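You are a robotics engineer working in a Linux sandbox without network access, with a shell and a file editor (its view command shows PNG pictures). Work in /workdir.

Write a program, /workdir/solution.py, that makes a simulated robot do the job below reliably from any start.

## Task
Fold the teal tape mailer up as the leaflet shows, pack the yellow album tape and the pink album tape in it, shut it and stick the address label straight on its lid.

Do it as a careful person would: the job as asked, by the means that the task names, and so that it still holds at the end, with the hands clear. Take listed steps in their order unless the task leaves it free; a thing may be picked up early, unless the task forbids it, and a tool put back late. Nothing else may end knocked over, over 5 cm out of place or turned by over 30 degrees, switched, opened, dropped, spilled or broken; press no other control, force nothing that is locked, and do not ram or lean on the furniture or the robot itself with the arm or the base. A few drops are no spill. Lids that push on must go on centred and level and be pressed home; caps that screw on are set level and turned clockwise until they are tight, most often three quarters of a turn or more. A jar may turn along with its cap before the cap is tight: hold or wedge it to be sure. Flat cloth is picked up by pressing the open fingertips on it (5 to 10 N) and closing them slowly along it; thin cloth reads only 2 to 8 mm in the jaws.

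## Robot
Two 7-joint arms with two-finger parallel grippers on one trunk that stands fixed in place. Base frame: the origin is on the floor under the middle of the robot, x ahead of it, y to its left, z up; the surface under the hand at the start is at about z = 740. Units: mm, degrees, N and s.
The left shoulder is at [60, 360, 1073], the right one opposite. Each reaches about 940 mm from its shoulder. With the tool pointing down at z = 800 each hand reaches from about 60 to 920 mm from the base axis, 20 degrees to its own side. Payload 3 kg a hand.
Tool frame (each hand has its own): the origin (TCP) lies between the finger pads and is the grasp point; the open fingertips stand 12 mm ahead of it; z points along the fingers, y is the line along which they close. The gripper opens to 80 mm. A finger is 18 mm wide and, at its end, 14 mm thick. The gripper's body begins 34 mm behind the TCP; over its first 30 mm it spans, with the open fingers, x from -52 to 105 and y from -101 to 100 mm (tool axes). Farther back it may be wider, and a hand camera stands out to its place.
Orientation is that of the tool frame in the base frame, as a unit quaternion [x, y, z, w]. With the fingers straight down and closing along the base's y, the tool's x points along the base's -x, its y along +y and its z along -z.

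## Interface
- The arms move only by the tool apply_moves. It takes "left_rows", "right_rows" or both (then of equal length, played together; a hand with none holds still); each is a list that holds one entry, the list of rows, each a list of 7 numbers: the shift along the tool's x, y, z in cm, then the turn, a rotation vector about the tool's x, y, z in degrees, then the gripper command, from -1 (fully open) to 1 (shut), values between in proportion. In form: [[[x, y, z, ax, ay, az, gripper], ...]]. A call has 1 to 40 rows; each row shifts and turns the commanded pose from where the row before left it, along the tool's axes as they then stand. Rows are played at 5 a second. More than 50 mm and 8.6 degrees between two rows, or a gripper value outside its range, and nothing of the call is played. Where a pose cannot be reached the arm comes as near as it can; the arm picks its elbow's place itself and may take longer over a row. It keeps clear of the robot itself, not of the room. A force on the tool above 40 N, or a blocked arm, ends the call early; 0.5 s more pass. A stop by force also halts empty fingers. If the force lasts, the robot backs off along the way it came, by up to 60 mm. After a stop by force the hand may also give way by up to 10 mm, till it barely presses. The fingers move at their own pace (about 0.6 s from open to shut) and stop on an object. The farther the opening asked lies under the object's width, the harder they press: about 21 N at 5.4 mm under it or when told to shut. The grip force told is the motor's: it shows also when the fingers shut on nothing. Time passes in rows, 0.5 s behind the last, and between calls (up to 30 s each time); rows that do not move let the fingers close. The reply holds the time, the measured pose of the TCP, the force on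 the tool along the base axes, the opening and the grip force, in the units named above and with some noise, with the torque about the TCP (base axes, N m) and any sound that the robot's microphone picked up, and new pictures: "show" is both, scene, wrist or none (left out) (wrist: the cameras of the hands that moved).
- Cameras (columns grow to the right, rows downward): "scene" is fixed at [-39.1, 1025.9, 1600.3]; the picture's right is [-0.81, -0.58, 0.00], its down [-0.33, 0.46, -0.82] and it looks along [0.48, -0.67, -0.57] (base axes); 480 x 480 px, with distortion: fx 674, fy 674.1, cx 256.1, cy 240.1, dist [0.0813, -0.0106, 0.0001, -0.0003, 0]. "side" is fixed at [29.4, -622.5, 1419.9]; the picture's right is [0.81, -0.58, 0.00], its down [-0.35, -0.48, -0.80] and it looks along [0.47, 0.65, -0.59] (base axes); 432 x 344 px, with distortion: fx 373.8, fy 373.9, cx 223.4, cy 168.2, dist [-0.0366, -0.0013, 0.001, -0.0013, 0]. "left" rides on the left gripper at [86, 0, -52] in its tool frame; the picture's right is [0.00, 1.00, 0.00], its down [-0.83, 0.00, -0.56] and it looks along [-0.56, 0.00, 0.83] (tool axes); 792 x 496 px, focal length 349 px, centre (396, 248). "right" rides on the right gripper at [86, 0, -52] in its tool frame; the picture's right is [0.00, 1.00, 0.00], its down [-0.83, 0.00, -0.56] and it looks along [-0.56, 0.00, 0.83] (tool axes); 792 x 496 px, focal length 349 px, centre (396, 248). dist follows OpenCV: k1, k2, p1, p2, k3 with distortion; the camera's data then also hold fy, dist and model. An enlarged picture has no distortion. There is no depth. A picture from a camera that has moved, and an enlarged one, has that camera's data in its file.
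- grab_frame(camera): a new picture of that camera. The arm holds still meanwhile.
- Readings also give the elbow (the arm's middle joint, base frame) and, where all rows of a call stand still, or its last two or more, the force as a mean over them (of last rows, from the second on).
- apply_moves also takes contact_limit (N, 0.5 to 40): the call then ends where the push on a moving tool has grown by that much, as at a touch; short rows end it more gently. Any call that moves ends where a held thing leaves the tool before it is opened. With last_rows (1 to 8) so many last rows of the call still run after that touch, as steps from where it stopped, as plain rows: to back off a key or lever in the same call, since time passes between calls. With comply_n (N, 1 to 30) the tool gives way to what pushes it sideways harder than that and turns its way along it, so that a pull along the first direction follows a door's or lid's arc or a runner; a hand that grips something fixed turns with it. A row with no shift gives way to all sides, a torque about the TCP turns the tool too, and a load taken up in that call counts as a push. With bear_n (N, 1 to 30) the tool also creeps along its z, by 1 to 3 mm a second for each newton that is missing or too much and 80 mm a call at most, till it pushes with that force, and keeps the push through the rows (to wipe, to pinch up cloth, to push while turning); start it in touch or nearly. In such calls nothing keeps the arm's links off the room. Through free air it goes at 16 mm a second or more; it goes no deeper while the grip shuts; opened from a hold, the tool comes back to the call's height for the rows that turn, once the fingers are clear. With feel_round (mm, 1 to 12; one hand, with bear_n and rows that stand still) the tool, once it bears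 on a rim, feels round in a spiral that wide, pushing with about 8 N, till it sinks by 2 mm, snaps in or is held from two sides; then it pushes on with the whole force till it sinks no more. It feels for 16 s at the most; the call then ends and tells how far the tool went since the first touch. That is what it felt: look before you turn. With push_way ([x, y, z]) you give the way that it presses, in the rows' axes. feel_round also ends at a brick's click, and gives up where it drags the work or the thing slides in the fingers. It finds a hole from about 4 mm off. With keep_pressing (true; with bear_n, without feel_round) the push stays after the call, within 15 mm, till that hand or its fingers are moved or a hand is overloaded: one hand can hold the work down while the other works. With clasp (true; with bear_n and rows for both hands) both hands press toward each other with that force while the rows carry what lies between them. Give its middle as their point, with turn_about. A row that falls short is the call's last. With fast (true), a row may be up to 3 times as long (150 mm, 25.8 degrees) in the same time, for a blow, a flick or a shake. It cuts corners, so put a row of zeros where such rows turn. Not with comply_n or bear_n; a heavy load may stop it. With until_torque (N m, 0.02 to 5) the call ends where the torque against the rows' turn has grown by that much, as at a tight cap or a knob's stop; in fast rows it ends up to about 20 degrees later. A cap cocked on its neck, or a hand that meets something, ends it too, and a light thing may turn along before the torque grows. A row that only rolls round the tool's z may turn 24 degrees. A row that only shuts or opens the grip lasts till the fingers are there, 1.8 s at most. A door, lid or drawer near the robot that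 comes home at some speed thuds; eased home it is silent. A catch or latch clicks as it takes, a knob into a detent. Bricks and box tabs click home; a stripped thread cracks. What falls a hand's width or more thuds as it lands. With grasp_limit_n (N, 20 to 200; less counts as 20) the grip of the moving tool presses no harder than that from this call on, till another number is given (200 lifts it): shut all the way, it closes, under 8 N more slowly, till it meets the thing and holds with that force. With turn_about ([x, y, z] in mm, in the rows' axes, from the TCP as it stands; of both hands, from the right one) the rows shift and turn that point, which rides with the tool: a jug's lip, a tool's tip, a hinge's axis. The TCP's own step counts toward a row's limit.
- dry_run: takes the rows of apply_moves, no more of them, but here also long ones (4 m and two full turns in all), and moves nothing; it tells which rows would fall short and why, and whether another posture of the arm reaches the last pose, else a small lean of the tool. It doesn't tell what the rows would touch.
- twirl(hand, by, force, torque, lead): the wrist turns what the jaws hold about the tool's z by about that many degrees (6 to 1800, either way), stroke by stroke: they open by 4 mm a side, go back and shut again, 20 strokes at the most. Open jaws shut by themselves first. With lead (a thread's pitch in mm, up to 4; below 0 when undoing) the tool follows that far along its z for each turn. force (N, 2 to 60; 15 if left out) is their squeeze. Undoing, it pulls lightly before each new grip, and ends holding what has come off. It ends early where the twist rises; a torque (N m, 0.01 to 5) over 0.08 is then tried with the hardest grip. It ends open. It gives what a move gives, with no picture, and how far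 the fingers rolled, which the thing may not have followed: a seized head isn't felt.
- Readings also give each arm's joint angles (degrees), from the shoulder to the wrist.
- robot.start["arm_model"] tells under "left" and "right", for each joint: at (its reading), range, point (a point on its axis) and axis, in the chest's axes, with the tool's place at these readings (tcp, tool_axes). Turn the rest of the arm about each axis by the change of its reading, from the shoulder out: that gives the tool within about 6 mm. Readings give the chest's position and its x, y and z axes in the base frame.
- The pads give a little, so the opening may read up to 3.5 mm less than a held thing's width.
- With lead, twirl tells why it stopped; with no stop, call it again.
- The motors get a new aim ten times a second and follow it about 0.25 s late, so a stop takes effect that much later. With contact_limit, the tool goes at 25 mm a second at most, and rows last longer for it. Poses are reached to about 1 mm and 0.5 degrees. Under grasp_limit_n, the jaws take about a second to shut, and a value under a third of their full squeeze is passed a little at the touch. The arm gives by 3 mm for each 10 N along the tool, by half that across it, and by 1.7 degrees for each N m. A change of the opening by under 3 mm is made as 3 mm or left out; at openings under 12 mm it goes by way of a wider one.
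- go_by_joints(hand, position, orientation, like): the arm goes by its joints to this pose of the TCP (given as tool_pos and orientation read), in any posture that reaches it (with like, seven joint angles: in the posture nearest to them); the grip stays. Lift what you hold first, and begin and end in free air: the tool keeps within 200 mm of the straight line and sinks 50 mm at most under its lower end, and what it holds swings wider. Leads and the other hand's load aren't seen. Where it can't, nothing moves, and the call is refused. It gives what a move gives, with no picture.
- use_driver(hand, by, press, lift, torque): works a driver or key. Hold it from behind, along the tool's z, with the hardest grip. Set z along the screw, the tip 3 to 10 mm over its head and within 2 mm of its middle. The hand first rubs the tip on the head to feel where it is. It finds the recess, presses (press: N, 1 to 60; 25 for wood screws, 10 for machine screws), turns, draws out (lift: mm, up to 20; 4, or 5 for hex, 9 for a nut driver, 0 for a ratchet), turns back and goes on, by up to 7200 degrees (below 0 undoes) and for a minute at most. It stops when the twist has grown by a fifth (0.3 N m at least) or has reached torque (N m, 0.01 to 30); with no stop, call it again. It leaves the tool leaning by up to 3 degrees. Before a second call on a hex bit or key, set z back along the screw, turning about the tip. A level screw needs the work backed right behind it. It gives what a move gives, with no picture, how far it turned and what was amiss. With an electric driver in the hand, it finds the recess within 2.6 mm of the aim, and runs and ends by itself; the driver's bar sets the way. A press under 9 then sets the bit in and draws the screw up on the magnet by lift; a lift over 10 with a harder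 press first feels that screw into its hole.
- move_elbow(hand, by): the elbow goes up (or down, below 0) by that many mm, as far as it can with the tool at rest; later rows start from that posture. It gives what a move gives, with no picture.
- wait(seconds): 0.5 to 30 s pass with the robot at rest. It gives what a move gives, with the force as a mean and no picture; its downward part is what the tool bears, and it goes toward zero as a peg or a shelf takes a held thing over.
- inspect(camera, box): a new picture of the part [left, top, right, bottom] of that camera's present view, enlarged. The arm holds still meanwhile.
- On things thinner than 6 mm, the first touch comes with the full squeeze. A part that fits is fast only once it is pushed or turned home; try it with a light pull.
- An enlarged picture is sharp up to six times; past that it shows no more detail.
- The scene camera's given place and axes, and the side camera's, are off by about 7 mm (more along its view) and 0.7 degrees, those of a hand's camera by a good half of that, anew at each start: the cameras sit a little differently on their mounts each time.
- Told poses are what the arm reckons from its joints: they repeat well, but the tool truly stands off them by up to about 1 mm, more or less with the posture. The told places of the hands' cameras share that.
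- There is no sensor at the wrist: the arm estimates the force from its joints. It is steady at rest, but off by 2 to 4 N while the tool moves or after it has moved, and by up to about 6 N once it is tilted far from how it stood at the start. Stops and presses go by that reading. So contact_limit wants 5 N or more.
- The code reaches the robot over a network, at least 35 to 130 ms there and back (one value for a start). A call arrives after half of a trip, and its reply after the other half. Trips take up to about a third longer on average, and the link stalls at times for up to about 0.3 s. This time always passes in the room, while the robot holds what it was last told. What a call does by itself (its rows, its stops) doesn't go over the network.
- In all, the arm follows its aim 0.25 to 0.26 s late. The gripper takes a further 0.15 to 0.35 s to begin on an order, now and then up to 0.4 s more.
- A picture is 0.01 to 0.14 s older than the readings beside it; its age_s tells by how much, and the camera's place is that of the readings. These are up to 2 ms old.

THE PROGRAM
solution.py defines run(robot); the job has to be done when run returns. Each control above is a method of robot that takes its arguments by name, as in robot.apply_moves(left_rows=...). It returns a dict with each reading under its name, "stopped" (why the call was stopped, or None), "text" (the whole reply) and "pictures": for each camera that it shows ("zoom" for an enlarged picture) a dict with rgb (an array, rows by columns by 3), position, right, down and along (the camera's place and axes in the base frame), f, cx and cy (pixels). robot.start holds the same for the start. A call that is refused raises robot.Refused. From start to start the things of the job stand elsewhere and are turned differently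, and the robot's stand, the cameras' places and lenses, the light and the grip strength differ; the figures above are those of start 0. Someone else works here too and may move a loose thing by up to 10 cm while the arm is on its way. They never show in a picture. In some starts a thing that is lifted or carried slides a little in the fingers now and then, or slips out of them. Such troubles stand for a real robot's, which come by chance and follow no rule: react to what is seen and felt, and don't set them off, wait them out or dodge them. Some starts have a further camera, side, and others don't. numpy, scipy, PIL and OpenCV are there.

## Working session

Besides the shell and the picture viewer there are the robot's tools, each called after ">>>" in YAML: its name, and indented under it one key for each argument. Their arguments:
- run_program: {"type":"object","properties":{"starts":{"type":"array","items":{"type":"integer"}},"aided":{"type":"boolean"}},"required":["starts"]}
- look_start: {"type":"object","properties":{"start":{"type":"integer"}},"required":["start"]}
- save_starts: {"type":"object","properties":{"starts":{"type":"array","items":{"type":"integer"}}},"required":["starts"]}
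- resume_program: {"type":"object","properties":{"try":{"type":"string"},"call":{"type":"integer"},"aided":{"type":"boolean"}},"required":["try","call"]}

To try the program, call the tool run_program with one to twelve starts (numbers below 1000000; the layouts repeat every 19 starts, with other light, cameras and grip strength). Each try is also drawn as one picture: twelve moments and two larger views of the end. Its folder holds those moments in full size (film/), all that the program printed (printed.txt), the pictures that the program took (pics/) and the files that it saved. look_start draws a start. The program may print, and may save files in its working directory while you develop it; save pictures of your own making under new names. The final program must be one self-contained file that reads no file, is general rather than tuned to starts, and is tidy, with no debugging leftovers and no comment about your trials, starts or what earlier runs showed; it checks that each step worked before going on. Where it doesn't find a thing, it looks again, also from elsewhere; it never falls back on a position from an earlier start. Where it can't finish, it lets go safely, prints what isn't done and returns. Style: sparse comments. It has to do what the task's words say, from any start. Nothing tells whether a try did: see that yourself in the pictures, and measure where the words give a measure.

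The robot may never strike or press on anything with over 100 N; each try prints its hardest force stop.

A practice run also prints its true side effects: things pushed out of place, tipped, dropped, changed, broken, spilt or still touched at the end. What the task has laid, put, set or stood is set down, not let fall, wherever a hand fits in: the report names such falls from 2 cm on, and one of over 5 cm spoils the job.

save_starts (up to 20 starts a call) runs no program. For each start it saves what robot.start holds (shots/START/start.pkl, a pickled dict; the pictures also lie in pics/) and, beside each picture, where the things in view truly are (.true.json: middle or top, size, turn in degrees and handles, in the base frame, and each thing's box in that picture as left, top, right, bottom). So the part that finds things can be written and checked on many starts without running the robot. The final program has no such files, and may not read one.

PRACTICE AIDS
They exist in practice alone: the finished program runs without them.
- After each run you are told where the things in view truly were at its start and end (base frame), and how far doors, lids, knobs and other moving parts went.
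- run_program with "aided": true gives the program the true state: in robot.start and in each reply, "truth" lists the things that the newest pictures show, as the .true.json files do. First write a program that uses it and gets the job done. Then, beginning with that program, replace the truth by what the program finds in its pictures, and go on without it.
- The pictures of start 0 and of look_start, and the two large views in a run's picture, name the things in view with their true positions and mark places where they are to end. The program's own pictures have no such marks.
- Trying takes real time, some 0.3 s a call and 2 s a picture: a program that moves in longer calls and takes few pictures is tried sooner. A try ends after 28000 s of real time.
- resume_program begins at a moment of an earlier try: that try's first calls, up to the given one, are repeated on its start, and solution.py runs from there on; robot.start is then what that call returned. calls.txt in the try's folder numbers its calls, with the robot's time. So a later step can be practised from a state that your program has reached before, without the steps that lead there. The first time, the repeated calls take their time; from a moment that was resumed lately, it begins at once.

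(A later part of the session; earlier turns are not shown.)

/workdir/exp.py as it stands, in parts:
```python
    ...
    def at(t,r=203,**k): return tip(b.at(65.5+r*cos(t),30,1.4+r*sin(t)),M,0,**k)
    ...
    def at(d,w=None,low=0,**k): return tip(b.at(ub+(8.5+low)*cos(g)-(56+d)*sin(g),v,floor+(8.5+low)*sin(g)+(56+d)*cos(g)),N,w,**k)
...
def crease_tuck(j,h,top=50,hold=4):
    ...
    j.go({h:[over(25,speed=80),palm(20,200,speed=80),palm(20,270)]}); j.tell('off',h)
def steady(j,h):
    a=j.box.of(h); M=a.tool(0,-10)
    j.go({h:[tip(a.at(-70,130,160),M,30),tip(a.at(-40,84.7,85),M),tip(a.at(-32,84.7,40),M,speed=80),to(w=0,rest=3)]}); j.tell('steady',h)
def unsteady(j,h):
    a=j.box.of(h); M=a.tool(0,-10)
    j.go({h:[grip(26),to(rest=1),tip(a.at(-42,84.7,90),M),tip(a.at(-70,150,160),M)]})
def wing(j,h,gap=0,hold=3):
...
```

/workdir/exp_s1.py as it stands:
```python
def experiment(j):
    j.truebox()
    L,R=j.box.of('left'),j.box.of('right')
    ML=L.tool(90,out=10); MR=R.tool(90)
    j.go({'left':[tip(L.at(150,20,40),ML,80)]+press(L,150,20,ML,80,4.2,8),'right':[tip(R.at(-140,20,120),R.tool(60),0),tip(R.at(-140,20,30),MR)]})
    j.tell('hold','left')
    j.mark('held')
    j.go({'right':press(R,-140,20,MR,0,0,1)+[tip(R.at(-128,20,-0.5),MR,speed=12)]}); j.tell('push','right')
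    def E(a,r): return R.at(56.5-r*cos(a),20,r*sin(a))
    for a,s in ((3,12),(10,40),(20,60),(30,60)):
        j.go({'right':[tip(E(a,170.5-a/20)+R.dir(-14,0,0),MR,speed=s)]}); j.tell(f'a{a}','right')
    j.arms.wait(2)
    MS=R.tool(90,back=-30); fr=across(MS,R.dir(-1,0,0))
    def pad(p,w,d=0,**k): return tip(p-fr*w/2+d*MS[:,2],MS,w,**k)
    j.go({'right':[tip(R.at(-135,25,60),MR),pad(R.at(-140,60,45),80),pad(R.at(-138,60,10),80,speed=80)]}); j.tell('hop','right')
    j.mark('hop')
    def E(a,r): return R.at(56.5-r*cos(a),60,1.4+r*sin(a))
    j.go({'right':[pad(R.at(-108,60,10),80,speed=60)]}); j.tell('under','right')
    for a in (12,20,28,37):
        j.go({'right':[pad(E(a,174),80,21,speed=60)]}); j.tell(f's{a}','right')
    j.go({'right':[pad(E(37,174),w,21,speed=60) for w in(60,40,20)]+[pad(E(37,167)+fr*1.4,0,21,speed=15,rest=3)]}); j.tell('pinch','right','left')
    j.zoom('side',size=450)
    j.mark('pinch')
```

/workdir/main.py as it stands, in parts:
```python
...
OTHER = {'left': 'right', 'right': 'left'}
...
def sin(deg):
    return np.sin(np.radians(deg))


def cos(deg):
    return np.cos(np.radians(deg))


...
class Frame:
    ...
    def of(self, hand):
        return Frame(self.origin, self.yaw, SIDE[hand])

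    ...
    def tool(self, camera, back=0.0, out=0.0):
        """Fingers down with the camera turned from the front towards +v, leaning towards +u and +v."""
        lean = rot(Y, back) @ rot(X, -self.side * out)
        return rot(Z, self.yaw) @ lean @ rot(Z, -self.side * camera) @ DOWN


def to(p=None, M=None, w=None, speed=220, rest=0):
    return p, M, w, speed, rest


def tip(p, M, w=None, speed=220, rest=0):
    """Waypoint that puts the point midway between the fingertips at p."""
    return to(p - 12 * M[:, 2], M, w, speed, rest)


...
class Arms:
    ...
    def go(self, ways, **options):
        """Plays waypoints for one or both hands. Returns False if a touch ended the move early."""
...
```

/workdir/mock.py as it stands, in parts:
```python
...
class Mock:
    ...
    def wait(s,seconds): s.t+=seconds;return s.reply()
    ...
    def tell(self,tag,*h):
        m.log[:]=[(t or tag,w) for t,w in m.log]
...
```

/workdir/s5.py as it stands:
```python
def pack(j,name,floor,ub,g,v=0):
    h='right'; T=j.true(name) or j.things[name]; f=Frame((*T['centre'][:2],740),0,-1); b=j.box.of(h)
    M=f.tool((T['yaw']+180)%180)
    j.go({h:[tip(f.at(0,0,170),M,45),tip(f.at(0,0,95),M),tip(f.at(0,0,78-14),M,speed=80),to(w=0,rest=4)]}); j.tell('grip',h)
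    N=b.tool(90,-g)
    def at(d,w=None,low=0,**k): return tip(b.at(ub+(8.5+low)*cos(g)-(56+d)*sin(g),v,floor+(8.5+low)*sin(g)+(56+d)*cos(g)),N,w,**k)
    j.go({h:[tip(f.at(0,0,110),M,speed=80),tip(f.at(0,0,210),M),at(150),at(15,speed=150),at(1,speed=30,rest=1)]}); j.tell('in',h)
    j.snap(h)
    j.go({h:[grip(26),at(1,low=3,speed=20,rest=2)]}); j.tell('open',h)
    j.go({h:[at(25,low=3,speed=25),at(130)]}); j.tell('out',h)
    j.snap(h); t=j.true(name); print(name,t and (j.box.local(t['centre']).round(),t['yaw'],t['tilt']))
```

>>> resume_program:
  try: "054_start0"
  call: 170
  aided: true

```text
start 0: the program ran to its end; ended at 389 s after 39 calls; force stops 0; side effects: none; picture: runs/055_start0/film.png
truly, at the start (base frame, mm): teal tape mailer middle [568.0, 45.0, 741.0], turned -91.0 degrees; yellow album tape middle [468.0, -349.0, 783.0], turned -136.0 degrees; teal tape mailer inside top [572.0, 45.0, 743.0], turned -91.0 degrees; pink album tape middle [516.0, -400.0, 783.0], turned -136.0 degrees; address label middle [470.0, 382.0, 815.0], turned -85.0 degrees; teal tape mailer left wall top middle [572.0, 198.0, 741.0], turned to 0.0 degrees (shut 90.0, open 0.0); teal tape mailer left outer wall middle [571.0, 164.0, 741.0], turned to -0.0 degrees (shut 90.0, open 0.0); teal tape mailer left inner wall middle [573.0, 231.0, 741.0], turned to 0.0 degrees (shut 90.0, open 0.0); teal tape mailer left back ear middle [657.0, 153.0, 741.0], turned to 0.0 degrees (shut 90.0, open 0.0); teal tape mailer left front ear middle [485.0, 156.0, 741.0], turned to -0.0 degrees (shut 90.0, open 0.0); tape holder middle [492.0, -375.0, 751.0], turned -136.0 degrees; teal tape mailer left lid wing middle [744.0, 140.0, 741.0], turned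 to 0.0 degrees (shut 90.0, open 0.0); mailer leaflet middle [766.0, 390.0, 873.0], turned -88.0 degrees; teal tape mailer back wall middle [656.0, 43.0, 741.0], turned to -0.0 degrees (shut 90.0, open 0.0); label feeder middle [508.0, 385.0, 777.0], turned -85.0 degrees; teal tape mailer front wall middle [482.0, 47.0, 741.0], turned to 0.0 degrees (shut 90.0, open 0.0)
truly, at the end (base frame, mm): teal tape mailer middle [547.0, 29.0, 741.0], turned -88.0 degrees; yellow album tape middle [567.0, 29.0, 751.0], turned -88.0 degrees; teal tape mailer inside top [551.0, 29.0, 743.0], turned -88.0 degrees; pink album tape middle [567.0, 28.0, 768.0], turned -88.0 degrees; address label middle [470.0, 382.0, 815.0], turned -85.0 degrees; teal tape mailer left lid wing middle [564.0, 129.0, 845.0], turned to -4.3 degrees (shut 90.0, open 0.0); teal tape mailer tuck flap middle [519.0, 28.0, 909.0], turned to -16.9 degrees (shut 90.0, open 0.0); teal tape mailer left front ear middle [513.0, 113.0, 771.0], turned to 89.5 degrees (shut 90.0, open 0.0); teal tape mailer left wall top middle [545.0, 114.0, 803.0], turned to 90.1 degrees (shut 90.0, open 0.0); teal tape mailer right lid wing middle [569.0, -70.0, 844.0], turned to 1.4 degrees (shut 90.0, open 0.0); teal tape mailer left outer wall middle [544.0, 117.0, 772.0], turned to 89.5 degrees (shut 90.0, open 0.0); teal tape mailer left inner wall middle [545.0, 110.0, 773.0], turned to 89.3 degrees (shut 90.0, open 0.0); teal tape mailer right wall top middle [550.0, -57.0, 802.0], turned to 92.5 degrees (shut 90.0, open 0.0); teal tape mailer front wall middle [491.0, 27.0, 772.0], turned to 89.6 degrees (shut 90.0, open 0.0); teal tape mailer lid middle [567.0, 29.0, 844.0], turned to 41.1 degrees (shut 90.0, open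 0.0); teal tape mailer right outer wall middle [550.0, -60.0, 772.0], turned to 89.6 degrees (shut 90.0, open 0.0)
truly, parts that move: teal tape mailer left wall top turns from 90 (shut) to 0 (open) degrees: 0 at the start, 0 to 90.1 on the way, 90.1 at the end; teal tape mailer left outer wall turns from 90 (shut) to 0 (open) degrees: -0 at the start, -0 to 89.5 on the way, 89.5 at the end; teal tape mailer left inner wall turns from 90 (shut) to 0 (open) degrees: 0 at the start, 0 to 90.6 on the way, 89.3 at the end; teal tape mailer left back ear turns from 90 (shut) to 0 (open) degrees: 0 at the start, 0 to 0 on the way, 0 at the end; teal tape mailer left front ear turns from 90 (shut) to 0 (open) degrees: -0 at the start, -0 to 89.5 on the way, 89.5 at the end; teal tape mailer left lid wing turns from 90 (shut) to 0 (open) degrees: 0 at the start, -17.7 to 0 on the way, -4.3 at the end; teal tape mailer back wall turns from 90 (shut) to 0 (open) degrees: -0 at the start, -0 to 90.7 on the way, 90.6 at the end; teal tape mailer front wall turns from 90 (shut) to 0 (open) degrees: 0 at the start, 0 to 89.6 on the way, 89.6 at the end
93 tuck=26
held #181 t329 R(63.8,0.8,113.9) F(-2,1,1) w79.9 box(111,-2,1) y0 t0 lid=52 llw=-6 riw=87 rwt=93 tuck=26
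off #182 t332 R(20.2,1.0,223.9) F(1,-1,-0) w79.9 box(111,-2,1) y0 t0 lid=41 llw=-6 riw=87 rwt=93 tuck=22
[ck tuck #182]
steady #184 t338 R(-31.9,-83.7,39.8) F(-1,-1,0) w0.0 box(111,-2,1) y0 t0 lid=41 riw=87 rwt=93 tuck=22
behind #185 t341 L(107.3,115.6,128.3) F(1,-1,3) w50.4 box(111,-2,1) y0 t0 lid=41 llw=-6 riw=87 rwt=93 tuck=22
w70,116 #186 t342 L(94.7,115.1,128.1) F(1,0,2) w50.5 box(110,-2,1) y0 t0 lid=42 llw=-3 riw=87 rwt=93 tuck=22
w52,114 #187 t343 L(77.3,113.2,128.4) F(1,0,2) w50.5 box(106,-2,1) y3 t0 lid=45 llw=-2 riw=87 rwt=93 tuck=22
w36,102 #188 t344 L(61.2,101.8,128.8) F(2,0,3) w50.5 box(103,-4,1) y6 t0 lid=48 llw=-2 riw=87 rwt=93 tuck=22
w26,82 #189 t345 L(51.2,81.2,128.4) F(-0,0,3) w50.5 box(100,-7,1) y8 t0 lid=51 llw=-4 riw=87 rwt=93 tuck=22
w26,66 #190 t346 L(51.3,65.2,128.7) F(0,2,2) w50.5 box(100,-8,1) y8 t0 lid=50 llw=-4 riw=87 rwt=93 tuck=22
w30,52 #191 t347 L(55.4,51.1,128.2) F(0,2,4) w50.5 box(101,-14,1) y9 t0 lid=49 llw=-4 riw=87 rwt=93 tuck=22
sq #192 t349 L(54.9,51.1,128.0) F(0,0,4) w0.0 box(102,-15,1) y14 t0 lid=56 llw=-9 riw=87 rwt=93 tuck=9
off #194 t357 L(-0.0,199.8,218.7) F(0,0,1) w49.8 box(101,-13,1) y14 t0 lid=41 llw=-4 riw=87 rwt=92 tuck=9
[ck w1 #194]
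steady #196 t364 L(-31.9,84.6,38.2) F(-2,-0,2) w0.0 box(101,-13,1) y14 t0 lid=41 llw=-4 rwt=92 tuck=9
behind #197 t369 R(107.1,-114.5,129.2) F(1,0,-1) w50.0 box(101,-12,1) y14 t0 lid=41 llw=-4 riw=87 rlw=2 rwt=92 tuck=9
w70,116 #198 t369 R(94.9,-114.5,129.4) F(1,1,-2) w50.0 box(99,-13,1) y12 t0 lid=44 llw=-4 riw=87 rlw=2 rwt=92 tuck=9
w52,114 #199 t370 R(76.5,-112.6,130.0) F(2,0,-1) w50.0 box(93,-12,1) y9 t0 lid=46 llw=-4 riw=87 rlw=2 rwt=92 tuck=9
w36,102 #200 t371 R(60.6,-100.8,129.8) F(0,-0,-1) w50.0 box(89,-11,1) y6 t0 lid=49 llw=-4 riw=87 rlw=2 rwt=92 tuck=9
w26,82 #201 t372 R(50.2,-80.8,130.6) F(2,-1,-2) w50.0 box(86,-7,1) y4 t0 lid=50 llw=-4 riw=87 rwt=92 tuck=9
w26,66 #202 t373 R(50.8,-64.8,130.3) F(1,-1,-2) w50.1 box(86,3,1) y3 t0 lid=49 llw=-4 riw=87 rwt=92 tuck=9
w30,52 #203 t374 R(54.7,-50.8,129.5) F(0,-1,0) w50.1 box(86,3,1) y3 t0 lid=47 llw=-4 riw=87 rwt=92 tuck=9
sq #204 t377 R(54.2,-50.8,131.3) F(-0,-1,3) w14.0 box(79,3,1) y2 t0 lid=51 llw=-4 riw=87 rwt=92 tuck=-41
off #206 t386 R(0.5,-199.6,218.9) F(1,-0,-1) w49.6 box(77,2,1) y2 t0 lid=41 llw=-4 riw=87 tuck=-17
end #207 t389 box(77,2,1) y2 t0 lid=41 llw=-4 riw=87 rwt=92 tuck=-17
[ck wings #209]
```

```bash
cd /workdir; head -14 runs/055_*/printed.txt
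```

```text
above #171 t314 R(59.6,1.0,187.6) F(0,-2,-1) w79.9 box(-1,-1,1) y0 t0 llw=-6
p226 #172 t315 R(51.4,1.0,180.3) F(2,-1,-2) w79.9 box(-1,-1,1) y0 t0 llw=-6
p218 #173 t316 R(43.3,0.8,179.8) F(1,-5,13) w79.9 box(-1,-1,1) y0 t0 lid=3 llw=-6
p204 #174 t317 R(30.7,0.9,163.5) F(0,-3,10) w79.9 box(4,-1,22) y0 t22 lid=28 llw=-6 tuck=34
p180 #175 t319 R(18.4,1.5,137.3) F(0,-2,6) w79.9 box(17,0,41) y0 t45 lid=70 llw=-16 rlw=-13 rwt=92 tuck=18
g0 #176 t320 R(15.9,1.6,130.2) F(-0,-1,6) w79.9 box(18,0,42) y0 t46 lid=75 llw=-18 riw=87 rlw=-13 rwt=94 tuck=20
g15 #177 t321 R(27.8,1.7,120.6) F(-1,0,5) w79.9 box(20,0,44) y0 t50 lid=75 llw=-17 riw=87 rlw=-12 rwt=94 tuck=40
g30 #178 t322 R(42.6,1.9,115.6) F(-1,0,4) w79.9 box(37,0,39) y0 t43 bw=88 lid=73 llw=-14 riw=87 rwt=94 tuck=49
g40 #179 t324 R(53.4,0.9,112.8) F(-0,1,2) w79.9 box(101,-2,1) y0 t0 lid=51 llw=-6 riw=87 rwt=93 tuck=27
g50 #180 t324 R(63.9,0.9,113.8) F(-2,1,1) w79.9 box(111,-2,1) y0 t0 lid=52 llw=-6 riw=87 rwt=93 tuck=26
held #181 t329 R(63.8,0.8,113.9) F(-2,1,1) w79.9 box(111,-2,1) y0 t0 lid=52 llw=-6 riw=87 rwt=93 tuck=26
off #182 t332 R(20.2,1.0,223.9) F(1,-1,-0) w79.9 box(111,-2,1) y0 t0 lid=41 llw=-6 riw=87 rwt=93 tuck=22
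[ck tuck #182]
steady #184 t338 R(-31.9,-83.7,39.8) F(-1,-1,0) w0.0 box(111,-2,1) y0 t0 lid=41 riw=87 rwt=93 tuck=22
```

```bash
cd /workdir
python3 - <<'EOF'
s=open('s6.py').read()
i=s.index('def steady')
s='''def crease_tuck(j,h,gap=0,hold=3):
    a=j.box.of(h); M=a.tool(90)
    def palm(u,z,**k): return tip(a.at(u,30,z-46),M,80,**k)
    def front(u,z,w=80,**k): return tip(a.at(u+w/2,30,z),M,w,**k)
    j.go({h:[palm(-20,300),palm(60,300),palm(60,233,speed=120)]}); j.tell('above',h)
    for u,z in ((52,226),(42,218),(30,204),(18,176)):
        j.go({h:[palm(u,z,speed=25)]}); j.tell(f'p{z}',h,OTHER[h])
    j.arms.wait(2)
    j.go({h:[palm(18,272,speed=120),front(26,226)]}); j.tell('up',h)
    for u,z in ((24,205),(16,185),(15,165),(22,145),(28,133)):
        j.go({h:[front(u,z,speed=50)]}); j.tell(f'f{z}',h)
    j.go({h:[front(30,133,50),front(40,133,30),front(47,133,14),to(w=gap,rest=3)]}); j.tell('sq',h)
    j.arms.wait(hold)
    j.go({h:[front(40,133,30),front(20,140,60),front(-10,165,80,speed=100),front(-20,240)]}); j.tell('off',h)
'''+s[i:].replace('a.tool(0,-10)','a.tool(0,-22)').replace('a.at(-40,84.7,85)','a.at(-52,84.7,85)').replace('a.at(-32,84.7,40)','a.at(-34,84.7,40)').replace('a.at(-42,84.7,90)','a.at(-54,84.7,90)')
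open('s6.py','w').write(s)
EOF
cat > e1.py <<'EOF'
def experiment(j):
    j.quiet=('right w','right o','right i','right f','right b','left wall','left o','left i','left f','left b','front','back')
    j.go({'right':[tip(j.box.of('right').at(-60,80,260),j.box.of('right').tool(90))]})
    steady(j,'left'); j.mark('steady')
    crease_tuck(j,'right'); j.mark('tuck')
    wing(j,'right'); j.mark('w1'); unsteady(j,'left')
    steady(j,'right'); wing(j,'left',gap=12); unsteady(j,'right'); j.tell('end')
    j.snap('scene','side')
    j.mark('wings')
EOF
cat s1.py s2.py s3.py s4.py s5.py s6.py e1.py > exp.py; python3 mk.py 54 packed
```

```text
resume 054_start0 170
```

>>> resume_program:
  try: "054_start0"
  call: 170
  aided: true

```text
start 0: the program ran to its end; ended at 323 s after 6 calls; force stops 1, the hardest at 44 N; side effects: tape mailer left side is still touched; tape mailer left inner is still touched; tape mailer flap is still touched; picture: runs/056_start0/film.png
truly, at the start (base frame, mm): teal tape mailer middle [568.0, 45.0, 741.0], turned -91.0 degrees; yellow album tape middle [468.0, -349.0, 783.0], turned -136.0 degrees; teal tape mailer inside top [572.0, 45.0, 743.0], turned -91.0 degrees; pink album tape middle [516.0, -400.0, 783.0], turned -136.0 degrees; address label middle [470.0, 382.0, 815.0], turned -85.0 degrees; teal tape mailer left wall top middle [572.0, 198.0, 741.0], turned to 0.0 degrees (shut 90.0, open 0.0); teal tape mailer left outer wall middle [571.0, 164.0, 741.0], turned to -0.0 degrees (shut 90.0, open 0.0); teal tape mailer left inner wall middle [573.0, 231.0, 741.0], turned to 0.0 degrees (shut 90.0, open 0.0); teal tape mailer left back ear middle [657.0, 153.0, 741.0], turned to 0.0 degrees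 (shut 90.0, open 0.0); teal tape mailer left front ear middle [485.0, 156.0, 741.0], turned to -0.0 degrees (shut 90.0, open 0.0); tape holder middle [492.0, -375.0, 751.0], turned -136.0 degrees; teal tape mailer left lid wing middle [744.0, 140.0, 741.0], turned to 0.0 degrees (shut 90.0, open 0.0); mailer leaflet middle [766.0, 390.0, 873.0], turned -88.0 degrees; teal tape mailer back wall middle [656.0, 43.0, 741.0], turned to -0.0 degrees (shut 90.0, open 0.0); label feeder middle [508.0, 385.0, 777.0], turned -85.0 degrees; teal tape mailer front wall middle [482.0, 47.0, 741.0], turned to 0.0 degrees (shut 90.0, open 0.0)
truly, at the end (base frame, mm): teal tape mailer middle [469.0, 26.0, 742.0], turned -90.0 degrees; yellow album tape middle [467.0, 27.0, 752.0], turned -90.0 degrees; teal tape mailer inside top [473.0, 26.0, 743.0], turned -90.0 degrees; pink album tape middle [487.0, 27.0, 769.0], turned -91.0 degrees; address label middle [470.0, 382.0, 815.0], turned -85.0 degrees; teal tape mailer left front ear middle [437.0, 111.0, 771.0], turned to 89.5 degrees (shut 90.0, open 0.0); teal tape mailer tuck flap middle [526.0, 27.0, 939.0], turned to 1.4 degrees (shut 90.0, open 0.0); teal tape mailer left wall top middle [469.0, 111.0, 803.0], turned to 89.0 degrees (shut 90.0, open 0.0); teal tape mailer left inner wall middle [469.0, 108.0, 773.0], turned to 91.4 degrees (shut 90.0, open 0.0); teal tape mailer left outer wall middle [469.0, 115.0, 772.0], turned to 89.8 degrees (shut 90.0, open 0.0); teal tape mailer left back ear middle [500.0, 112.0, 771.0], turned to 89.5 degrees (shut 90.0, open 0.0); teal tape mailer lid middle [527.0, 27.0, 857.0], turned to 0.1 degrees (shut 90.0, open 0.0); teal tape mailer front wall middle [412.0, 26.0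, 772.0], turned to 89.4 degrees (shut 90.0, open 0.0); teal tape mailer right lid wing middle [527.0, -73.0, 858.0], turned to -0.8 degrees (shut 90.0, open 0.0); teal tape mailer left lid wing middle [528.0, 126.0, 858.0], turned to -6.1 degrees (shut 90.0, open 0.0); teal tape mailer back wall middle [526.0, 27.0, 772.0], turned to 89.5 degrees (shut 90.0, open 0.0)
truly, parts that move: teal tape mailer left wall top turns from 90 (shut) to 0 (open) degrees: 0 at the start, 0 to 89 on the way, 89 at the end; teal tape mailer left outer wall turns from 90 (shut) to 0 (open) degrees: -0 at the start, -0 to 89.9 on the way, 89.8 at the end; teal tape mailer left inner wall turns from 90 (shut) to 0 (open) degrees: 0 at the start, 0 to 91.5 on the way, 91.4 at the end; teal tape mailer left back ear turns from 90 (shut) to 0 (open) degrees: 0 at the start, 0 to 89.5 on the way, 89.5 at the end; teal tape mailer left front ear turns from 90 (shut) to 0 (open) degrees: -0 at the start, -0 to 89.5 on the way, 89.5 at the end; teal tape mailer left lid wing turns from 90 (shut) to 0 (open) degrees: 0 at the start, -6.1 to 0 on the way, -6.1 at the end; teal tape mailer back wall turns from 90 (shut) to 0 (open) degrees: -0 at the start, -0 to 89.5 on the way, 89.5 at the end; teal tape mailer front wall turns from 90 (shut) to 0 (open) degrees: 0 at the start, 0 to 89.4 on the way, 89.4 at the end
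steady #172 t317 L(-33.7,84.3,38.5) F(-2,-1,1) w9.7 box(-1,-1,2) y0 t0 llw=-6
[ck steady #172]
above #173 t319 R(60.3,-29.4,186.9) F(1,-1,-1) w79.9 box(-1,-1,2) y0 t0 llw=-6
p226 #174 t320 R(52.3,-28.6,180.2) F(2,0,-1) w79.9 L(-33.8,84.3,38.6) F(1,-1,1) w9.7 box(-1,-1,2) y0 t0 llw=-6
p218 #175 t322 R(43.6,-28.3,179.8) F(1,-0,16) w79.9 L(-33.7,84.4,38.4) F(1,-0,1) w9.7 box(-1,-1,2) y0 t0 lid=3 llw=-6
FAILED stopped in row 4 (right hand): the force on the tool passed its limit at 44 N (the readings are from after the stop); the commanded pose is now the measured one
fail #176 t323 L(-33.8,84.4,38.5) F(2,-0,2) w9.7 R(37.6,-27.2,179.8) F(0,2,3) w79.9 box(-1,-1,2) y0 t0 llw=-6
```

```bash
cd /workdir; head -20 runs/056_*/printed.txt
```

```text
steady #172 t317 L(-33.7,84.3,38.5) F(-2,-1,1) w9.7 box(-1,-1,2) y0 t0 llw=-6
[ck steady #172]
above #173 t319 R(60.3,-29.4,186.9) F(1,-1,-1) w79.9 box(-1,-1,2) y0 t0 llw=-6
p226 #174 t320 R(52.3,-28.6,180.2) F(2,0,-1) w79.9 L(-33.8,84.3,38.6) F(1,-1,1) w9.7 box(-1,-1,2) y0 t0 llw=-6
p218 #175 t322 R(43.6,-28.3,179.8) F(1,-0,16) w79.9 L(-33.7,84.4,38.4) F(1,-0,1) w9.7 box(-1,-1,2) y0 t0 lid=3 llw=-6
FAILED stopped in row 4 (right hand): the force on the tool passed its limit at 44 N (the readings are from after the stop); the commanded pose is now the measured one
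fail #176 t323 L(-33.8,84.4,38.5) F(2,-0,2) w9.7 R(37.6,-27.2,179.8) F(0,2,3) w79.9 box(-1,-1,2) y0 t0 llw=-6
```

```bash
cd /workdir
python3 - <<'EOF'
s=open('s6.py').read()
a=s.index("    j.go({h:[palm(-20,300)"); b=s.index("    j.arms.wait(2)")
s=s[:a]+'''    def held(g,w=None,r=18,**k): return tip(a.at(56.5-r*sin(g),30,172+r*cos(g)),a.tool(90,-g),w,**k)
    j.go({h:[palm(-20,300),palm(54,300),held(0,speed=120),to(w=0,rest=4)]}); j.tell('pinch',h)
    for g in (20,40,58):
        j.go({h:[held(g,speed=60)]}); j.tell(f'g{g}',h)
    j.arms.wait(1)
    j.go({h:[held(35),held(25,40),to(w=80,rest=1),palm(22,235,speed=100)]}); j.tell('rel',h)
    for u,z in ((21,215),(20,200),(19,176)):
        j.go({h:[palm(u,z,speed=25)]}); j.tell(f'p{z}',h)
'''+s[b:]
open('s6.py','w').write(s)
e=open('e1.py').read().split('\n'); del e[2:4]; open('e1.py','w').write('\n'.join(e))
EOF
cat e1.py; cat s1.py s2.py s3.py s4.py s5.py s6.py e1.py > exp.py; python3 mk.py 56 steady
```

```text
def experiment(j):
    j.quiet=('right w','right o','right i','right f','right b','left wall','left o','left i','left f','left b','front','back')
    crease_tuck(j,'right'); j.mark('tuck')
    wing(j,'right'); j.mark('w1'); unsteady(j,'left')
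    steady(j,'right'); wing(j,'left',gap=12); unsteady(j,'right'); j.tell('end')
    j.snap('scene','side')
    j.mark('wings')
resume 056_start0 172
```

>>> resume_program:
  try: "056_start0"
  call: 172
  aided: true

```text
start 0: the program ran to its end; ended at 333 s after 9 calls; force stops 1, the hardest at 47 N; side effects: tape mailer left side is still touched; tape mailer left inner is still touched; tape mailer flap is still touched; picture: runs/057_start0/film.png
truly, at the start (base frame, mm): teal tape mailer middle [568.0, 45.0, 741.0], turned -91.0 degrees; yellow album tape middle [468.0, -349.0, 783.0], turned -136.0 degrees; teal tape mailer inside top [572.0, 45.0, 743.0], turned -91.0 degrees; pink album tape middle [516.0, -400.0, 783.0], turned -136.0 degrees; address label middle [470.0, 382.0, 815.0], turned -85.0 degrees; teal tape mailer left wall top middle [572.0, 198.0, 741.0], turned to 0.0 degrees (shut 90.0, open 0.0); teal tape mailer left outer wall middle [571.0, 164.0, 741.0], turned to -0.0 degrees (shut 90.0, open 0.0); teal tape mailer left inner wall middle [573.0, 231.0, 741.0], turned to 0.0 degrees (shut 90.0, open 0.0); teal tape mailer left back ear middle [657.0, 153.0, 741.0], turned to 0.0 degrees (shut 90.0, open 0.0); teal tape mailer left front ear middle [485.0, 156.0, 741.0], turned to -0.0 degrees (shut 90.0, open 0.0); tape holder middle [492.0, -375.0, 751.0], turned -136.0 degrees; teal tape mailer left lid wing middle [744.0, 140.0, 741.0], turned to 0.0 degrees (shut 90.0, open 0.0); mailer leaflet middle [766.0, 390.0, 873.0], turned -88.0 degrees; teal tape mailer back wall middle [656.0, 43.0, 741.0], turned to -0.0 degrees (shut 90.0, open 0.0); label feeder middle [508.0, 385.0, 777.0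], turned -85.0 degrees; teal tape mailer front wall middle [482.0, 47.0, 741.0], turned to 0.0 degrees (shut 90.0, open 0.0)
truly, at the end (base frame, mm): teal tape mailer middle [469.0, 26.0, 742.0], turned -90.0 degrees; yellow album tape middle [467.0, 27.0, 752.0], turned -90.0 degrees; teal tape mailer inside top [473.0, 26.0, 744.0], turned -90.0 degrees; pink album tape middle [487.0, 26.0, 769.0], turned -91.0 degrees; address label middle [470.0, 382.0, 815.0], turned -85.0 degrees; teal tape mailer left front ear middle [437.0, 111.0, 772.0], turned to 89.5 degrees (shut 90.0, open 0.0); teal tape mailer tuck flap middle [521.0, 26.0, 934.0], turned to 38.9 degrees (shut 90.0, open 0.0); teal tape mailer left wall top middle [469.0, 111.0, 803.0], turned to 89.6 degrees (shut 90.0, open 0.0); teal tape mailer left inner wall middle [469.0, 108.0, 773.0], turned to 90.8 degrees (shut 90.0, open 0.0); teal tape mailer left outer wall middle [469.0, 115.0, 773.0], turned to 89.6 degrees (shut 90.0, open 0.0); teal tape mailer left back ear middle [501.0, 112.0, 771.0], turned to 89.5 degrees (shut 90.0, open 0.0); teal tape mailer lid middle [532.0, 27.0, 857.0], turned to -3.7 degrees (shut 90.0, open 0.0); teal tape mailer front wall middle [412.0, 26.0, 773.0], turned to 89.5 degrees (shut 90.0, open 0.0); teal tape mailer right lid wing middle [532.0, -73.0, 858.0], turned to -0.8 degrees (shut 90.0, open 0.0); teal tape mailer left lid wing middle [534.0, 126.0, 858.0], turned to -6.1 degrees (shut 90.0, open 0.0); teal tape mailer back wall middle [526.0, 27.0, 772.0], turned to 89.2 degrees (shut 90.0, open 0.0)
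truly, parts that move: teal tape mailer left wall top turns from 90 (shut) to 0 (open) degrees: 0 at the start, 0 to 89.6 on the way, 89.6 at the end; teal tape mailer left outer wall turns from 90 (shut) to 0 (open) degrees: -0 at the start, -0 to 90.4 on the way, 89.6 at the end; teal tape mailer left inner wall turns from 90 (shut) to 0 (open) degrees: 0 at the start, 0 to 91.5 on the way, 90.8 at the end; teal tape mailer left back ear turns from 90 (shut) to 0 (open) degrees: 0 at the start, 0 to 89.5 on the way, 89.5 at the end; teal tape mailer left front ear turns from 90 (shut) to 0 (open) degrees: -0 at the start, -0 to 89.5 on the way, 89.5 at the end; teal tape mailer left lid wing turns from 90 (shut) to 0 (open) degrees: 0 at the start, -6.1 to 0 on the way, -6.1 at the end; teal tape mailer back wall turns from 90 (shut) to 0 (open) degrees: -0 at the start, -0 to 89.5 on the way, 89.2 at the end; teal tape mailer front wall turns from 90 (shut) to 0 (open) degrees: 0 at the start, 0 to 89.5 on the way, 89.5 at the end
pinch #173 t322 R(56.1,-28.7,189.9) F(1,-0,-2) w2.9 box(-1,-1,2) y0 t0 llw=-6
g20 #174 t323 R(49.8,-28.8,189.3) F(-0,0,3) w2.9 box(-1,-1,2) y0 t0 llw=-6 tuck=18
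g40 #175 t324 R(44.5,-28.7,186.5) F(-1,2,2) w2.9 box(-1,0,2) y0 t0 llw=-6 tuck=38
g58 #176 t325 R(41.3,-28.8,186.5) F(1,-4,14) w2.9 box(1,0,3) y0 t1 llw=-6 tuck=53
rel #178 t329 R(21.6,-28.9,189.7) F(2,-1,-1) w79.5 box(-1,-1,2) y0 t1 llw=-6 tuck=26
p215 #179 t331 R(21.7,-28.3,172.8) F(1,-1,9) w79.9 box(-1,-1,2) y0 t1 llw=-6 tuck=34
p200 #180 t332 R(25.9,-28.1,170.3) F(3,-5,36) w79.9 box(-1,-1,2) y0 t0 lid=-4 llw=-6 tuck=40
FAILED stopped in row 2 (right hand): the force on the tool passed its limit at 47 N (the readings are from after the stop); the commanded pose is now the measured one
fail #181 t333 L(-33.7,84.6,38.4) F(-1,0,2) w9.7 R(27.7,-27.5,170.4) F(-0,1,2) w79.5 box(-1,-1,2) y0 t1 lid=-4 llw=-6 tuck=39
```

```bash
cd /workdir; head -18 runs/057_*/printed.txt
```

```text
pinch #173 t322 R(56.1,-28.7,189.9) F(1,-0,-2) w2.9 box(-1,-1,2) y0 t0 llw=-6
g20 #174 t323 R(49.8,-28.8,189.3) F(-0,0,3) w2.9 box(-1,-1,2) y0 t0 llw=-6 tuck=18
g40 #175 t324 R(44.5,-28.7,186.5) F(-1,2,2) w2.9 box(-1,0,2) y0 t0 llw=-6 tuck=38
g58 #176 t325 R(41.3,-28.8,186.5) F(1,-4,14) w2.9 box(1,0,3) y0 t1 llw=-6 tuck=53
rel #178 t329 R(21.6,-28.9,189.7) F(2,-1,-1) w79.5 box(-1,-1,2) y0 t1 llw=-6 tuck=26
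p215 #179 t331 R(21.7,-28.3,172.8) F(1,-1,9) w79.9 box(-1,-1,2) y0 t1 llw=-6 tuck=34
p200 #180 t332 R(25.9,-28.1,170.3) F(3,-5,36) w79.9 box(-1,-1,2) y0 t0 lid=-4 llw=-6 tuck=40
FAILED stopped in row 2 (right hand): the force on the tool passed its limit at 47 N (the readings are from after the stop); the commanded pose is now the measured one
fail #181 t333 L(-33.7,84.6,38.4) F(-1,0,2) w9.7 R(27.7,-27.5,170.4) F(-0,1,2) w79.5 box(-1,-1,2) y0 t1 lid=-4 llw=-6 tuck=39
```

```bash
cd /workdir; python3 - <<'EOF'
s=open('s6.py').read()
s=s.replace("a.at(u,30,z-46)","a.at(u,45,z-46)").replace("a.at(u+w/2,30,z)","a.at(u+w/2,45,z)").replace("sin(g),30,172","sin(g),45,172")
s=s.replace("palm(22,235,speed=100)","palm(52,232,speed=100)").replace("((21,215),(20,200),(19,176))","((50,222),(38,213),(27,199),(20,176))")
open('s6.py','w').write(s)
EOF
cat s1.py s2.py s3.py s4.py s5.py s6.py e1.py > exp.py; python3 mk.py 56 steady
```

```text
resume 056_start0 172
```

>>> resume_program:
  try: "056_start0"
  call: 172
  aided: true

```text
start 0: the program ran to its end; ended at 402 s after 45 calls; force stops 0; side effects: none; picture: runs/058_start0/film.png
truly, at the start (base frame, mm): teal tape mailer middle [568.0, 45.0, 741.0], turned -91.0 degrees; yellow album tape middle [468.0, -349.0, 783.0], turned -136.0 degrees; teal tape mailer inside top [572.0, 45.0, 743.0], turned -91.0 degrees; pink album tape middle [516.0, -400.0, 783.0], turned -136.0 degrees; address label middle [470.0, 382.0, 815.0], turned -85.0 degrees; teal tape mailer left wall top middle [572.0, 198.0, 741.0], turned to 0.0 degrees (shut 90.0, open 0.0); teal tape mailer left outer wall middle [571.0, 164.0, 741.0], turned to -0.0 degrees (shut 90.0, open 0.0); teal tape mailer left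 inner wall middle [573.0, 231.0, 741.0], turned to 0.0 degrees (shut 90.0, open 0.0); teal tape mailer left back ear middle [657.0, 153.0, 741.0], turned to 0.0 degrees (shut 90.0, open 0.0); teal tape mailer left front ear middle [485.0, 156.0, 741.0], turned to -0.0 degrees (shut 90.0, open 0.0); tape holder middle [492.0, -375.0, 751.0], turned -136.0 degrees; teal tape mailer left lid wing middle [744.0, 140.0, 741.0], turned to 0.0 degrees (shut 90.0, open 0.0); mailer leaflet middle [766.0, 390.0, 873.0], turned -88.0 degrees; teal tape mailer back wall middle [656.0, 43.0, 741.0], turned to -0.0 degrees (shut 90.0, open 0.0); label feeder middle [508.0, 385.0, 777.0], turned -85.0 degrees; teal tape mailer front wall middle [482.0, 47.0, 741.0], turned to 0.0 degrees (shut 90.0, open 0.0)
truly, at the end (base frame, mm): teal tape mailer middle [469.0, 29.0, 741.0], turned -90.0 degrees; yellow album tape middle [467.0, 30.0, 751.0], turned -90.0 degrees; teal tape mailer inside top [473.0, 29.0, 743.0], turned -90.0 degrees; pink album tape middle [487.0, 30.0, 768.0], turned -91.0 degrees; address label middle [470.0, 382.0, 815.0], turned -85.0 degrees; teal tape mailer right lid wing middle [506.0, -44.0, 859.0], turned to 100.1 degrees (shut 90.0, open 0.0); teal tape mailer right wall top middle [469.0, -56.0, 803.0], turned to 87.8 degrees (shut 90.0, open 0.0); teal tape mailer right front ear middle [437.0, -56.0, 771.0], turned to 89.5 degrees (shut 90.0, open 0.0); teal tape mailer right outer wall middle [469.0, -60.0, 772.0], turned to 89.5 degrees (shut 90.0, open 0.0); teal tape mailer left lid wing middle [506.0, 104.0, 859.0], turned to 94.1 degrees (shut 90.0, open 0.0); teal tape mailer right inner wall middle [469.0, -53.0, 773.0], turned to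 91.5 degrees (shut 90.0, open 0.0); teal tape mailer tuck flap middle [503.0, 29.0, 908.0], turned to 100.8 degrees (shut 90.0, open 0.0); teal tape mailer right back ear middle [501.0, -56.0, 771.0], turned to 89.5 degrees (shut 90.0, open 0.0); teal tape mailer left wall top middle [469.0, 114.0, 803.0], turned to 87.8 degrees (shut 90.0, open 0.0); teal tape mailer front wall middle [412.0, 29.0, 772.0], turned to 89.6 degrees (shut 90.0, open 0.0); teal tape mailer lid middle [528.0, 29.0, 857.0], turned to -1.3 degrees (shut 90.0, open 0.0)
truly, parts that move: teal tape mailer left wall top turns from 90 (shut) to 0 (open) degrees: 0 at the start, 0 to 89 on the way, 87.8 at the end; teal tape mailer left outer wall turns from 90 (shut) to 0 (open) degrees: -0 at the start, -0 to 90.4 on the way, 89.6 at the end; teal tape mailer left inner wall turns from 90 (shut) to 0 (open) degrees: 0 at the start, 0 to 91.5 on the way, 91.5 at the end; teal tape mailer left back ear turns from 90 (shut) to 0 (open) degrees: 0 at the start, 0 to 0 on the way, 0 at the end; teal tape mailer left front ear turns from 90 (shut) to 0 (open) degrees: -0 at the start, -0 to -0 on the way, -0 at the end; teal tape mailer left lid wing turns from 90 (shut) to 0 (open) degrees: 0 at the start, -6.1 to 164.3 on the way, 94.1 at the end; teal tape mailer back wall turns from 90 (shut) to 0 (open) degrees: -0 at the start, -0 to 91.3 on the way, 89.3 at the end; teal tape mailer front wall turns from 90 (shut) to 0 (open) degrees: 0 at the start, 0 to 89.6 on the way, 89.6 at the end
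43.6,205.1) F(0,-2,1) w79.7 box(-1,0,2) y0 t0 llw=-6 tuck=54
f185 #186 t342 R(55.4,-43.9,186.1) F(-0,-1,2) w79.7 box(-1,-1,2) y0 t0 llw=-6 tuck=78
f165 #187 t343 R(54.6,-43.6,165.9) F(-1,-0,3) w79.8 box(-1,-1,2) y0 t0 llw=-6 tuck=100
f145 #188 t344 R(61.3,-43.7,145.7) F(-2,-1,3) w79.8 box(0,-1,2) y1 t0 llw=-6 tuck=128
f133 #189 t345 R(67.2,-43.8,133.0) F(-1,-1,3) w79.8 box(0,-1,2) y1 t0 llw=-6 tuck=144
sq #190 t348 R(53.6,-43.3,132.8) F(-1,-1,-1) w7.7 box(0,0,2) y1 t0 lid=2 llw=-6 tuck=172
off #192 t353 R(19.7,-44.5,239.8) F(1,-1,-1) w79.7 box(-1,-1,2) y0 t0 llw=-6 tuck=101
[ck tuck #192]
behind #193 t356 R(107.0,-114.1,129.0) F(1,-1,-1) w49.7 box(-1,-1,2) y0 t0 llw=-6 tuck=101
w70,116 #194 t357 R(95.2,-114.3,129.3) F(2,-0,-2) w49.7 box(-1,-1,2) y0 t0 lid=2 llw=-6 rlw=2
w52,114 #195 t358 R(77.4,-112.8,129.3) F(2,0,-2) w49.4 box(-2,0,2) y0 t0 lid=6 llw=-6 rlw=10
w36,102 #196 t359 R(61.4,-102.5,130.0) F(3,-4,-2) w49.3 box(-1,0,4) y0 t1 lid=10 llw=-6 rlw=35
w26,82 #197 t360 R(50.5,-80.5,129.2) F(0,-2,-2) w49.7 box(0,0,3) y0 t1 rlw=90 tuck=101
w26,66 #198 t361 R(49.9,-64.8,129.6) F(-1,-2,0) w49.8 box(0,0,2) y1 t0 lid=-2 rlw=116 tuck=101
w30,52 #199 t362 R(54.4,-50.6,130.0) F(1,-1,0) w49.8 box(0,0,2) y1 t0 lid=-3 rlw=135 tuck=101
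sq #200 t365 R(54.5,-51.0,129.8) F(1,-0,1) w6.9 box(-1,0,2) y0 t0 llw=-6 rlw=172 tuck=101
off #202 t372 R(-0.3,-199.6,218.6) F(2,-1,-1) w49.8 box(-1,-1,2) y0 t0 llw=-6 tuck=101
[ck w1 #202]
steady #204 t380 R(-34.7,-83.8,39.8) F(1,0,1) w9.7 box(0,2,2) y0 t0 llw=-6 lwt=88 rlw=100
behind #205 t384 L(107.6,115.0,128.6) F(0,1,2) w49.6 box(-1,2,2) y0 t0 llw=-6 lwt=88 rlw=100
w70,116 #206 t385 L(96.0,115.3,129.1) F(2,-1,3) w49.6 box(-1,2,2) y0 t0 lid=3 lwt=88 rlw=100
w52,114 #207 t386 L(77.6,113.8,128.6) F(4,2,2) w49.3 box(-2,2,2) y0 t0 lid=6 llw=11 lwt=88 rlw=100
w36,102 #208 t387 L(61.4,102.6,128.8) F(2,4,3) w49.3 box(-1,2,3) y0 t1 lid=9 llw=42 lwt=88 rlw=100
w26,82 #209 t388 L(51.1,82.1,128.3) F(1,5,3) w49.6 box(0,2,3) y0 t1 llw=90 lwt=88 rlw=100 tuck=101
w26,66 #210 t389 L(51.3,65.8,128.7) F(-1,2,-0) w49.8 box(0,2,3) y0 t1 lid=-2 llw=117 lwt=88 rlw=100 tuck=101
w30,52 #211 t390 L(54.9,51.0,129.0) F(-0,1,1) w49.8 box(0,2,2) y0 t0 lid=-3 llw=137 lwt=88 rlw=100 tuck=101
sq #212 t392 L(54.8,51.2,128.7) F(-0,0,2) w12.0 box(0,2,2) y0 t0 llw=164 lwt=88 rlw=100 tuck=101
off #214 t400 L(-0.1,198.9,218.5) F(-1,0,0) w50.1 box(-1,2,2) y0 t0 llw=94 rlw=100 tuck=101
end #215 t402 box(-1,2,1) y0 t0 llw=94 lwt=88 rlw=100 rwt=88 tuck=101
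[ck wings #217]
```

```bash
cd /workdir; head -19 runs/058_*/printed.txt
```

```text
pinch #173 t321 R(56.2,-44.0,189.8) F(1,-1,-2) w2.9 box(-1,-1,2) y0 t0 llw=-6
g20 #174 t322 R(49.9,-43.3,189.2) F(0,1,-0) w2.9 box(0,0,2) y1 t0 llw=-6 tuck=18
g40 #175 t324 R(44.8,-43.7,186.3) F(-1,0,3) w2.9 box(0,0,2) y0 t0 llw=-6 tuck=38
g58 #176 t325 R(39.9,-43.6,182.4) F(-2,-0,0) w2.9 box(-1,0,2) y0 t0 llw=-6 tuck=56
rel #178 t329 R(51.6,-43.6,185.8) F(2,-1,-0) w79.5 box(-1,-1,2) y0 t0 llw=-6 tuck=28
p222 #179 t331 R(49.0,-43.6,176.4) F(1,-1,0) w79.5 box(-1,-1,2) y0 t0 llw=-6 tuck=28
p213 #180 t332 R(38.0,-43.8,168.5) F(1,-0,3) w79.5 box(-1,-1,2) y0 t0 llw=-6 tuck=40
p199 #181 t333 R(27.2,-43.7,155.4) F(-2,-2,4) w79.5 box(-1,-1,2) y0 t0 llw=-6 tuck=59
p176 #182 t335 R(19.7,-43.3,131.0) F(-1,-2,2) w79.7 box(-1,-1,2) y0 t0 llw=-6 tuck=86
up #184 t339 R(65.7,-44.2,226.8) F(1,-1,-1) w79.5 box(-1,-1,2) y0 t0 llw=-6 tuck=47
f205 #185 t340 R(63.4,-43.6,205.1) F(0,-2,1) w79.7 box(-1,0,2) y0 t0 llw=-6 tuck=54
f185 #186 t342 R(55.4,-43.9,186.1) F(-0,-1,2) w79.7 box(-1,-1,2) y0 t0 llw=-6 tuck=78
f165 #187 t343 R(54.6,-43.6,165.9) F(-1,-0,3) w79.8 box(-1,-1,2) y0 t0 llw=-6 tuck=100
f145 #188 t344 R(61.3,-43.7,145.7) F(-2,-1,3) w79.8 box(0,-1,2) y1 t0 llw=-6 tuck=128
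f133 #189 t345 R(67.2,-43.8,133.0) F(-1,-1,3) w79.8 box(0,-1,2) y1 t0 llw=-6 tuck=144
sq #190 t348 R(53.6,-43.3,132.8) F(-1,-1,-1) w7.7 box(0,0,2) y1 t0 lid=2 llw=-6 tuck=172
off #192 t353 R(19.7,-44.5,239.8) F(1,-1,-1) w79.7 box(-1,-1,2) y0 t0 llw=-6 tuck=101
[ck tuck #192]
behind #193 t356 R(107.0,-114.1,129.0) F(1,-1,-1) w49.7 box(-1,-1,2) y0 t0 llw=-6 tuck=101
```

```bash
cd /workdir
cat > s7.py <<'EOF'
def shut(j,h):
    g=OTHER[h]; a,b=j.box.of(h),j.box.of(g); M=a.tool(90); N=b.tool(90,0,60)
    def knee(t,d,du=3,**k): return tip(a.at(56.5-110*sin(t)+du,15,62+110*cos(t)+1.4-d),M,0,**k)
    def guide(u,z=86,v=56,**k): return tip(b.at(u-14,v,z),N,0,**k)
    j.go({h:[knee(0,-50),knee(0,-8),knee(0,2.5,speed=12)],g:[guide(-90,140,150),guide(-85)]}); j.tell('knee',h,g)
    for t,d in ((6,3),(12,3),(22,3),(33,2),(44,1),(54,0)):
        j.go({h:[knee(t,d,speed=50)]}); j.tell(f'k{t}',h)
    j.go({g:[guide(-62),guide(-47,speed=30)]}); j.tell('guide',g)
    for t in (60,67):
        j.go({h:[knee(t,0,speed=30)]}); j.tell(f'k{t}',h,g)
    j.go({g:[guide(-80,speed=60),guide(-90,140,150)]}); j.tell('gone',g)
    for t,d,du in ((75,0,6),(82,0,12),(88,0,17),(90,1,18),(90,3,18),(90,6,18)):
        j.go({h:[knee(t,d,du,speed=25)]}); j.tell(f'k{t},{d}',h)
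    j.arms.wait(3)
    j.go({h:[knee(90,-60,18,speed=40)]}); j.tell('up',h)
    j.arms.wait(5); j.tell('later')
EOF
cat > e1.py <<'EOF'
def experiment(j):
    j.truebox()
    shut(j,'right'); j.mark('shut')
    j.snap('right')
EOF
cat s1.py s2.py s3.py s4.py s5.py s6.py s7.py e1.py > exp.py; sed -i 's/    j.truebox()/    j.box=Frame((469,29,740),0)/' exp.py; python3 mk.py 58 wings
```

```text
resume 058_start0 217
```

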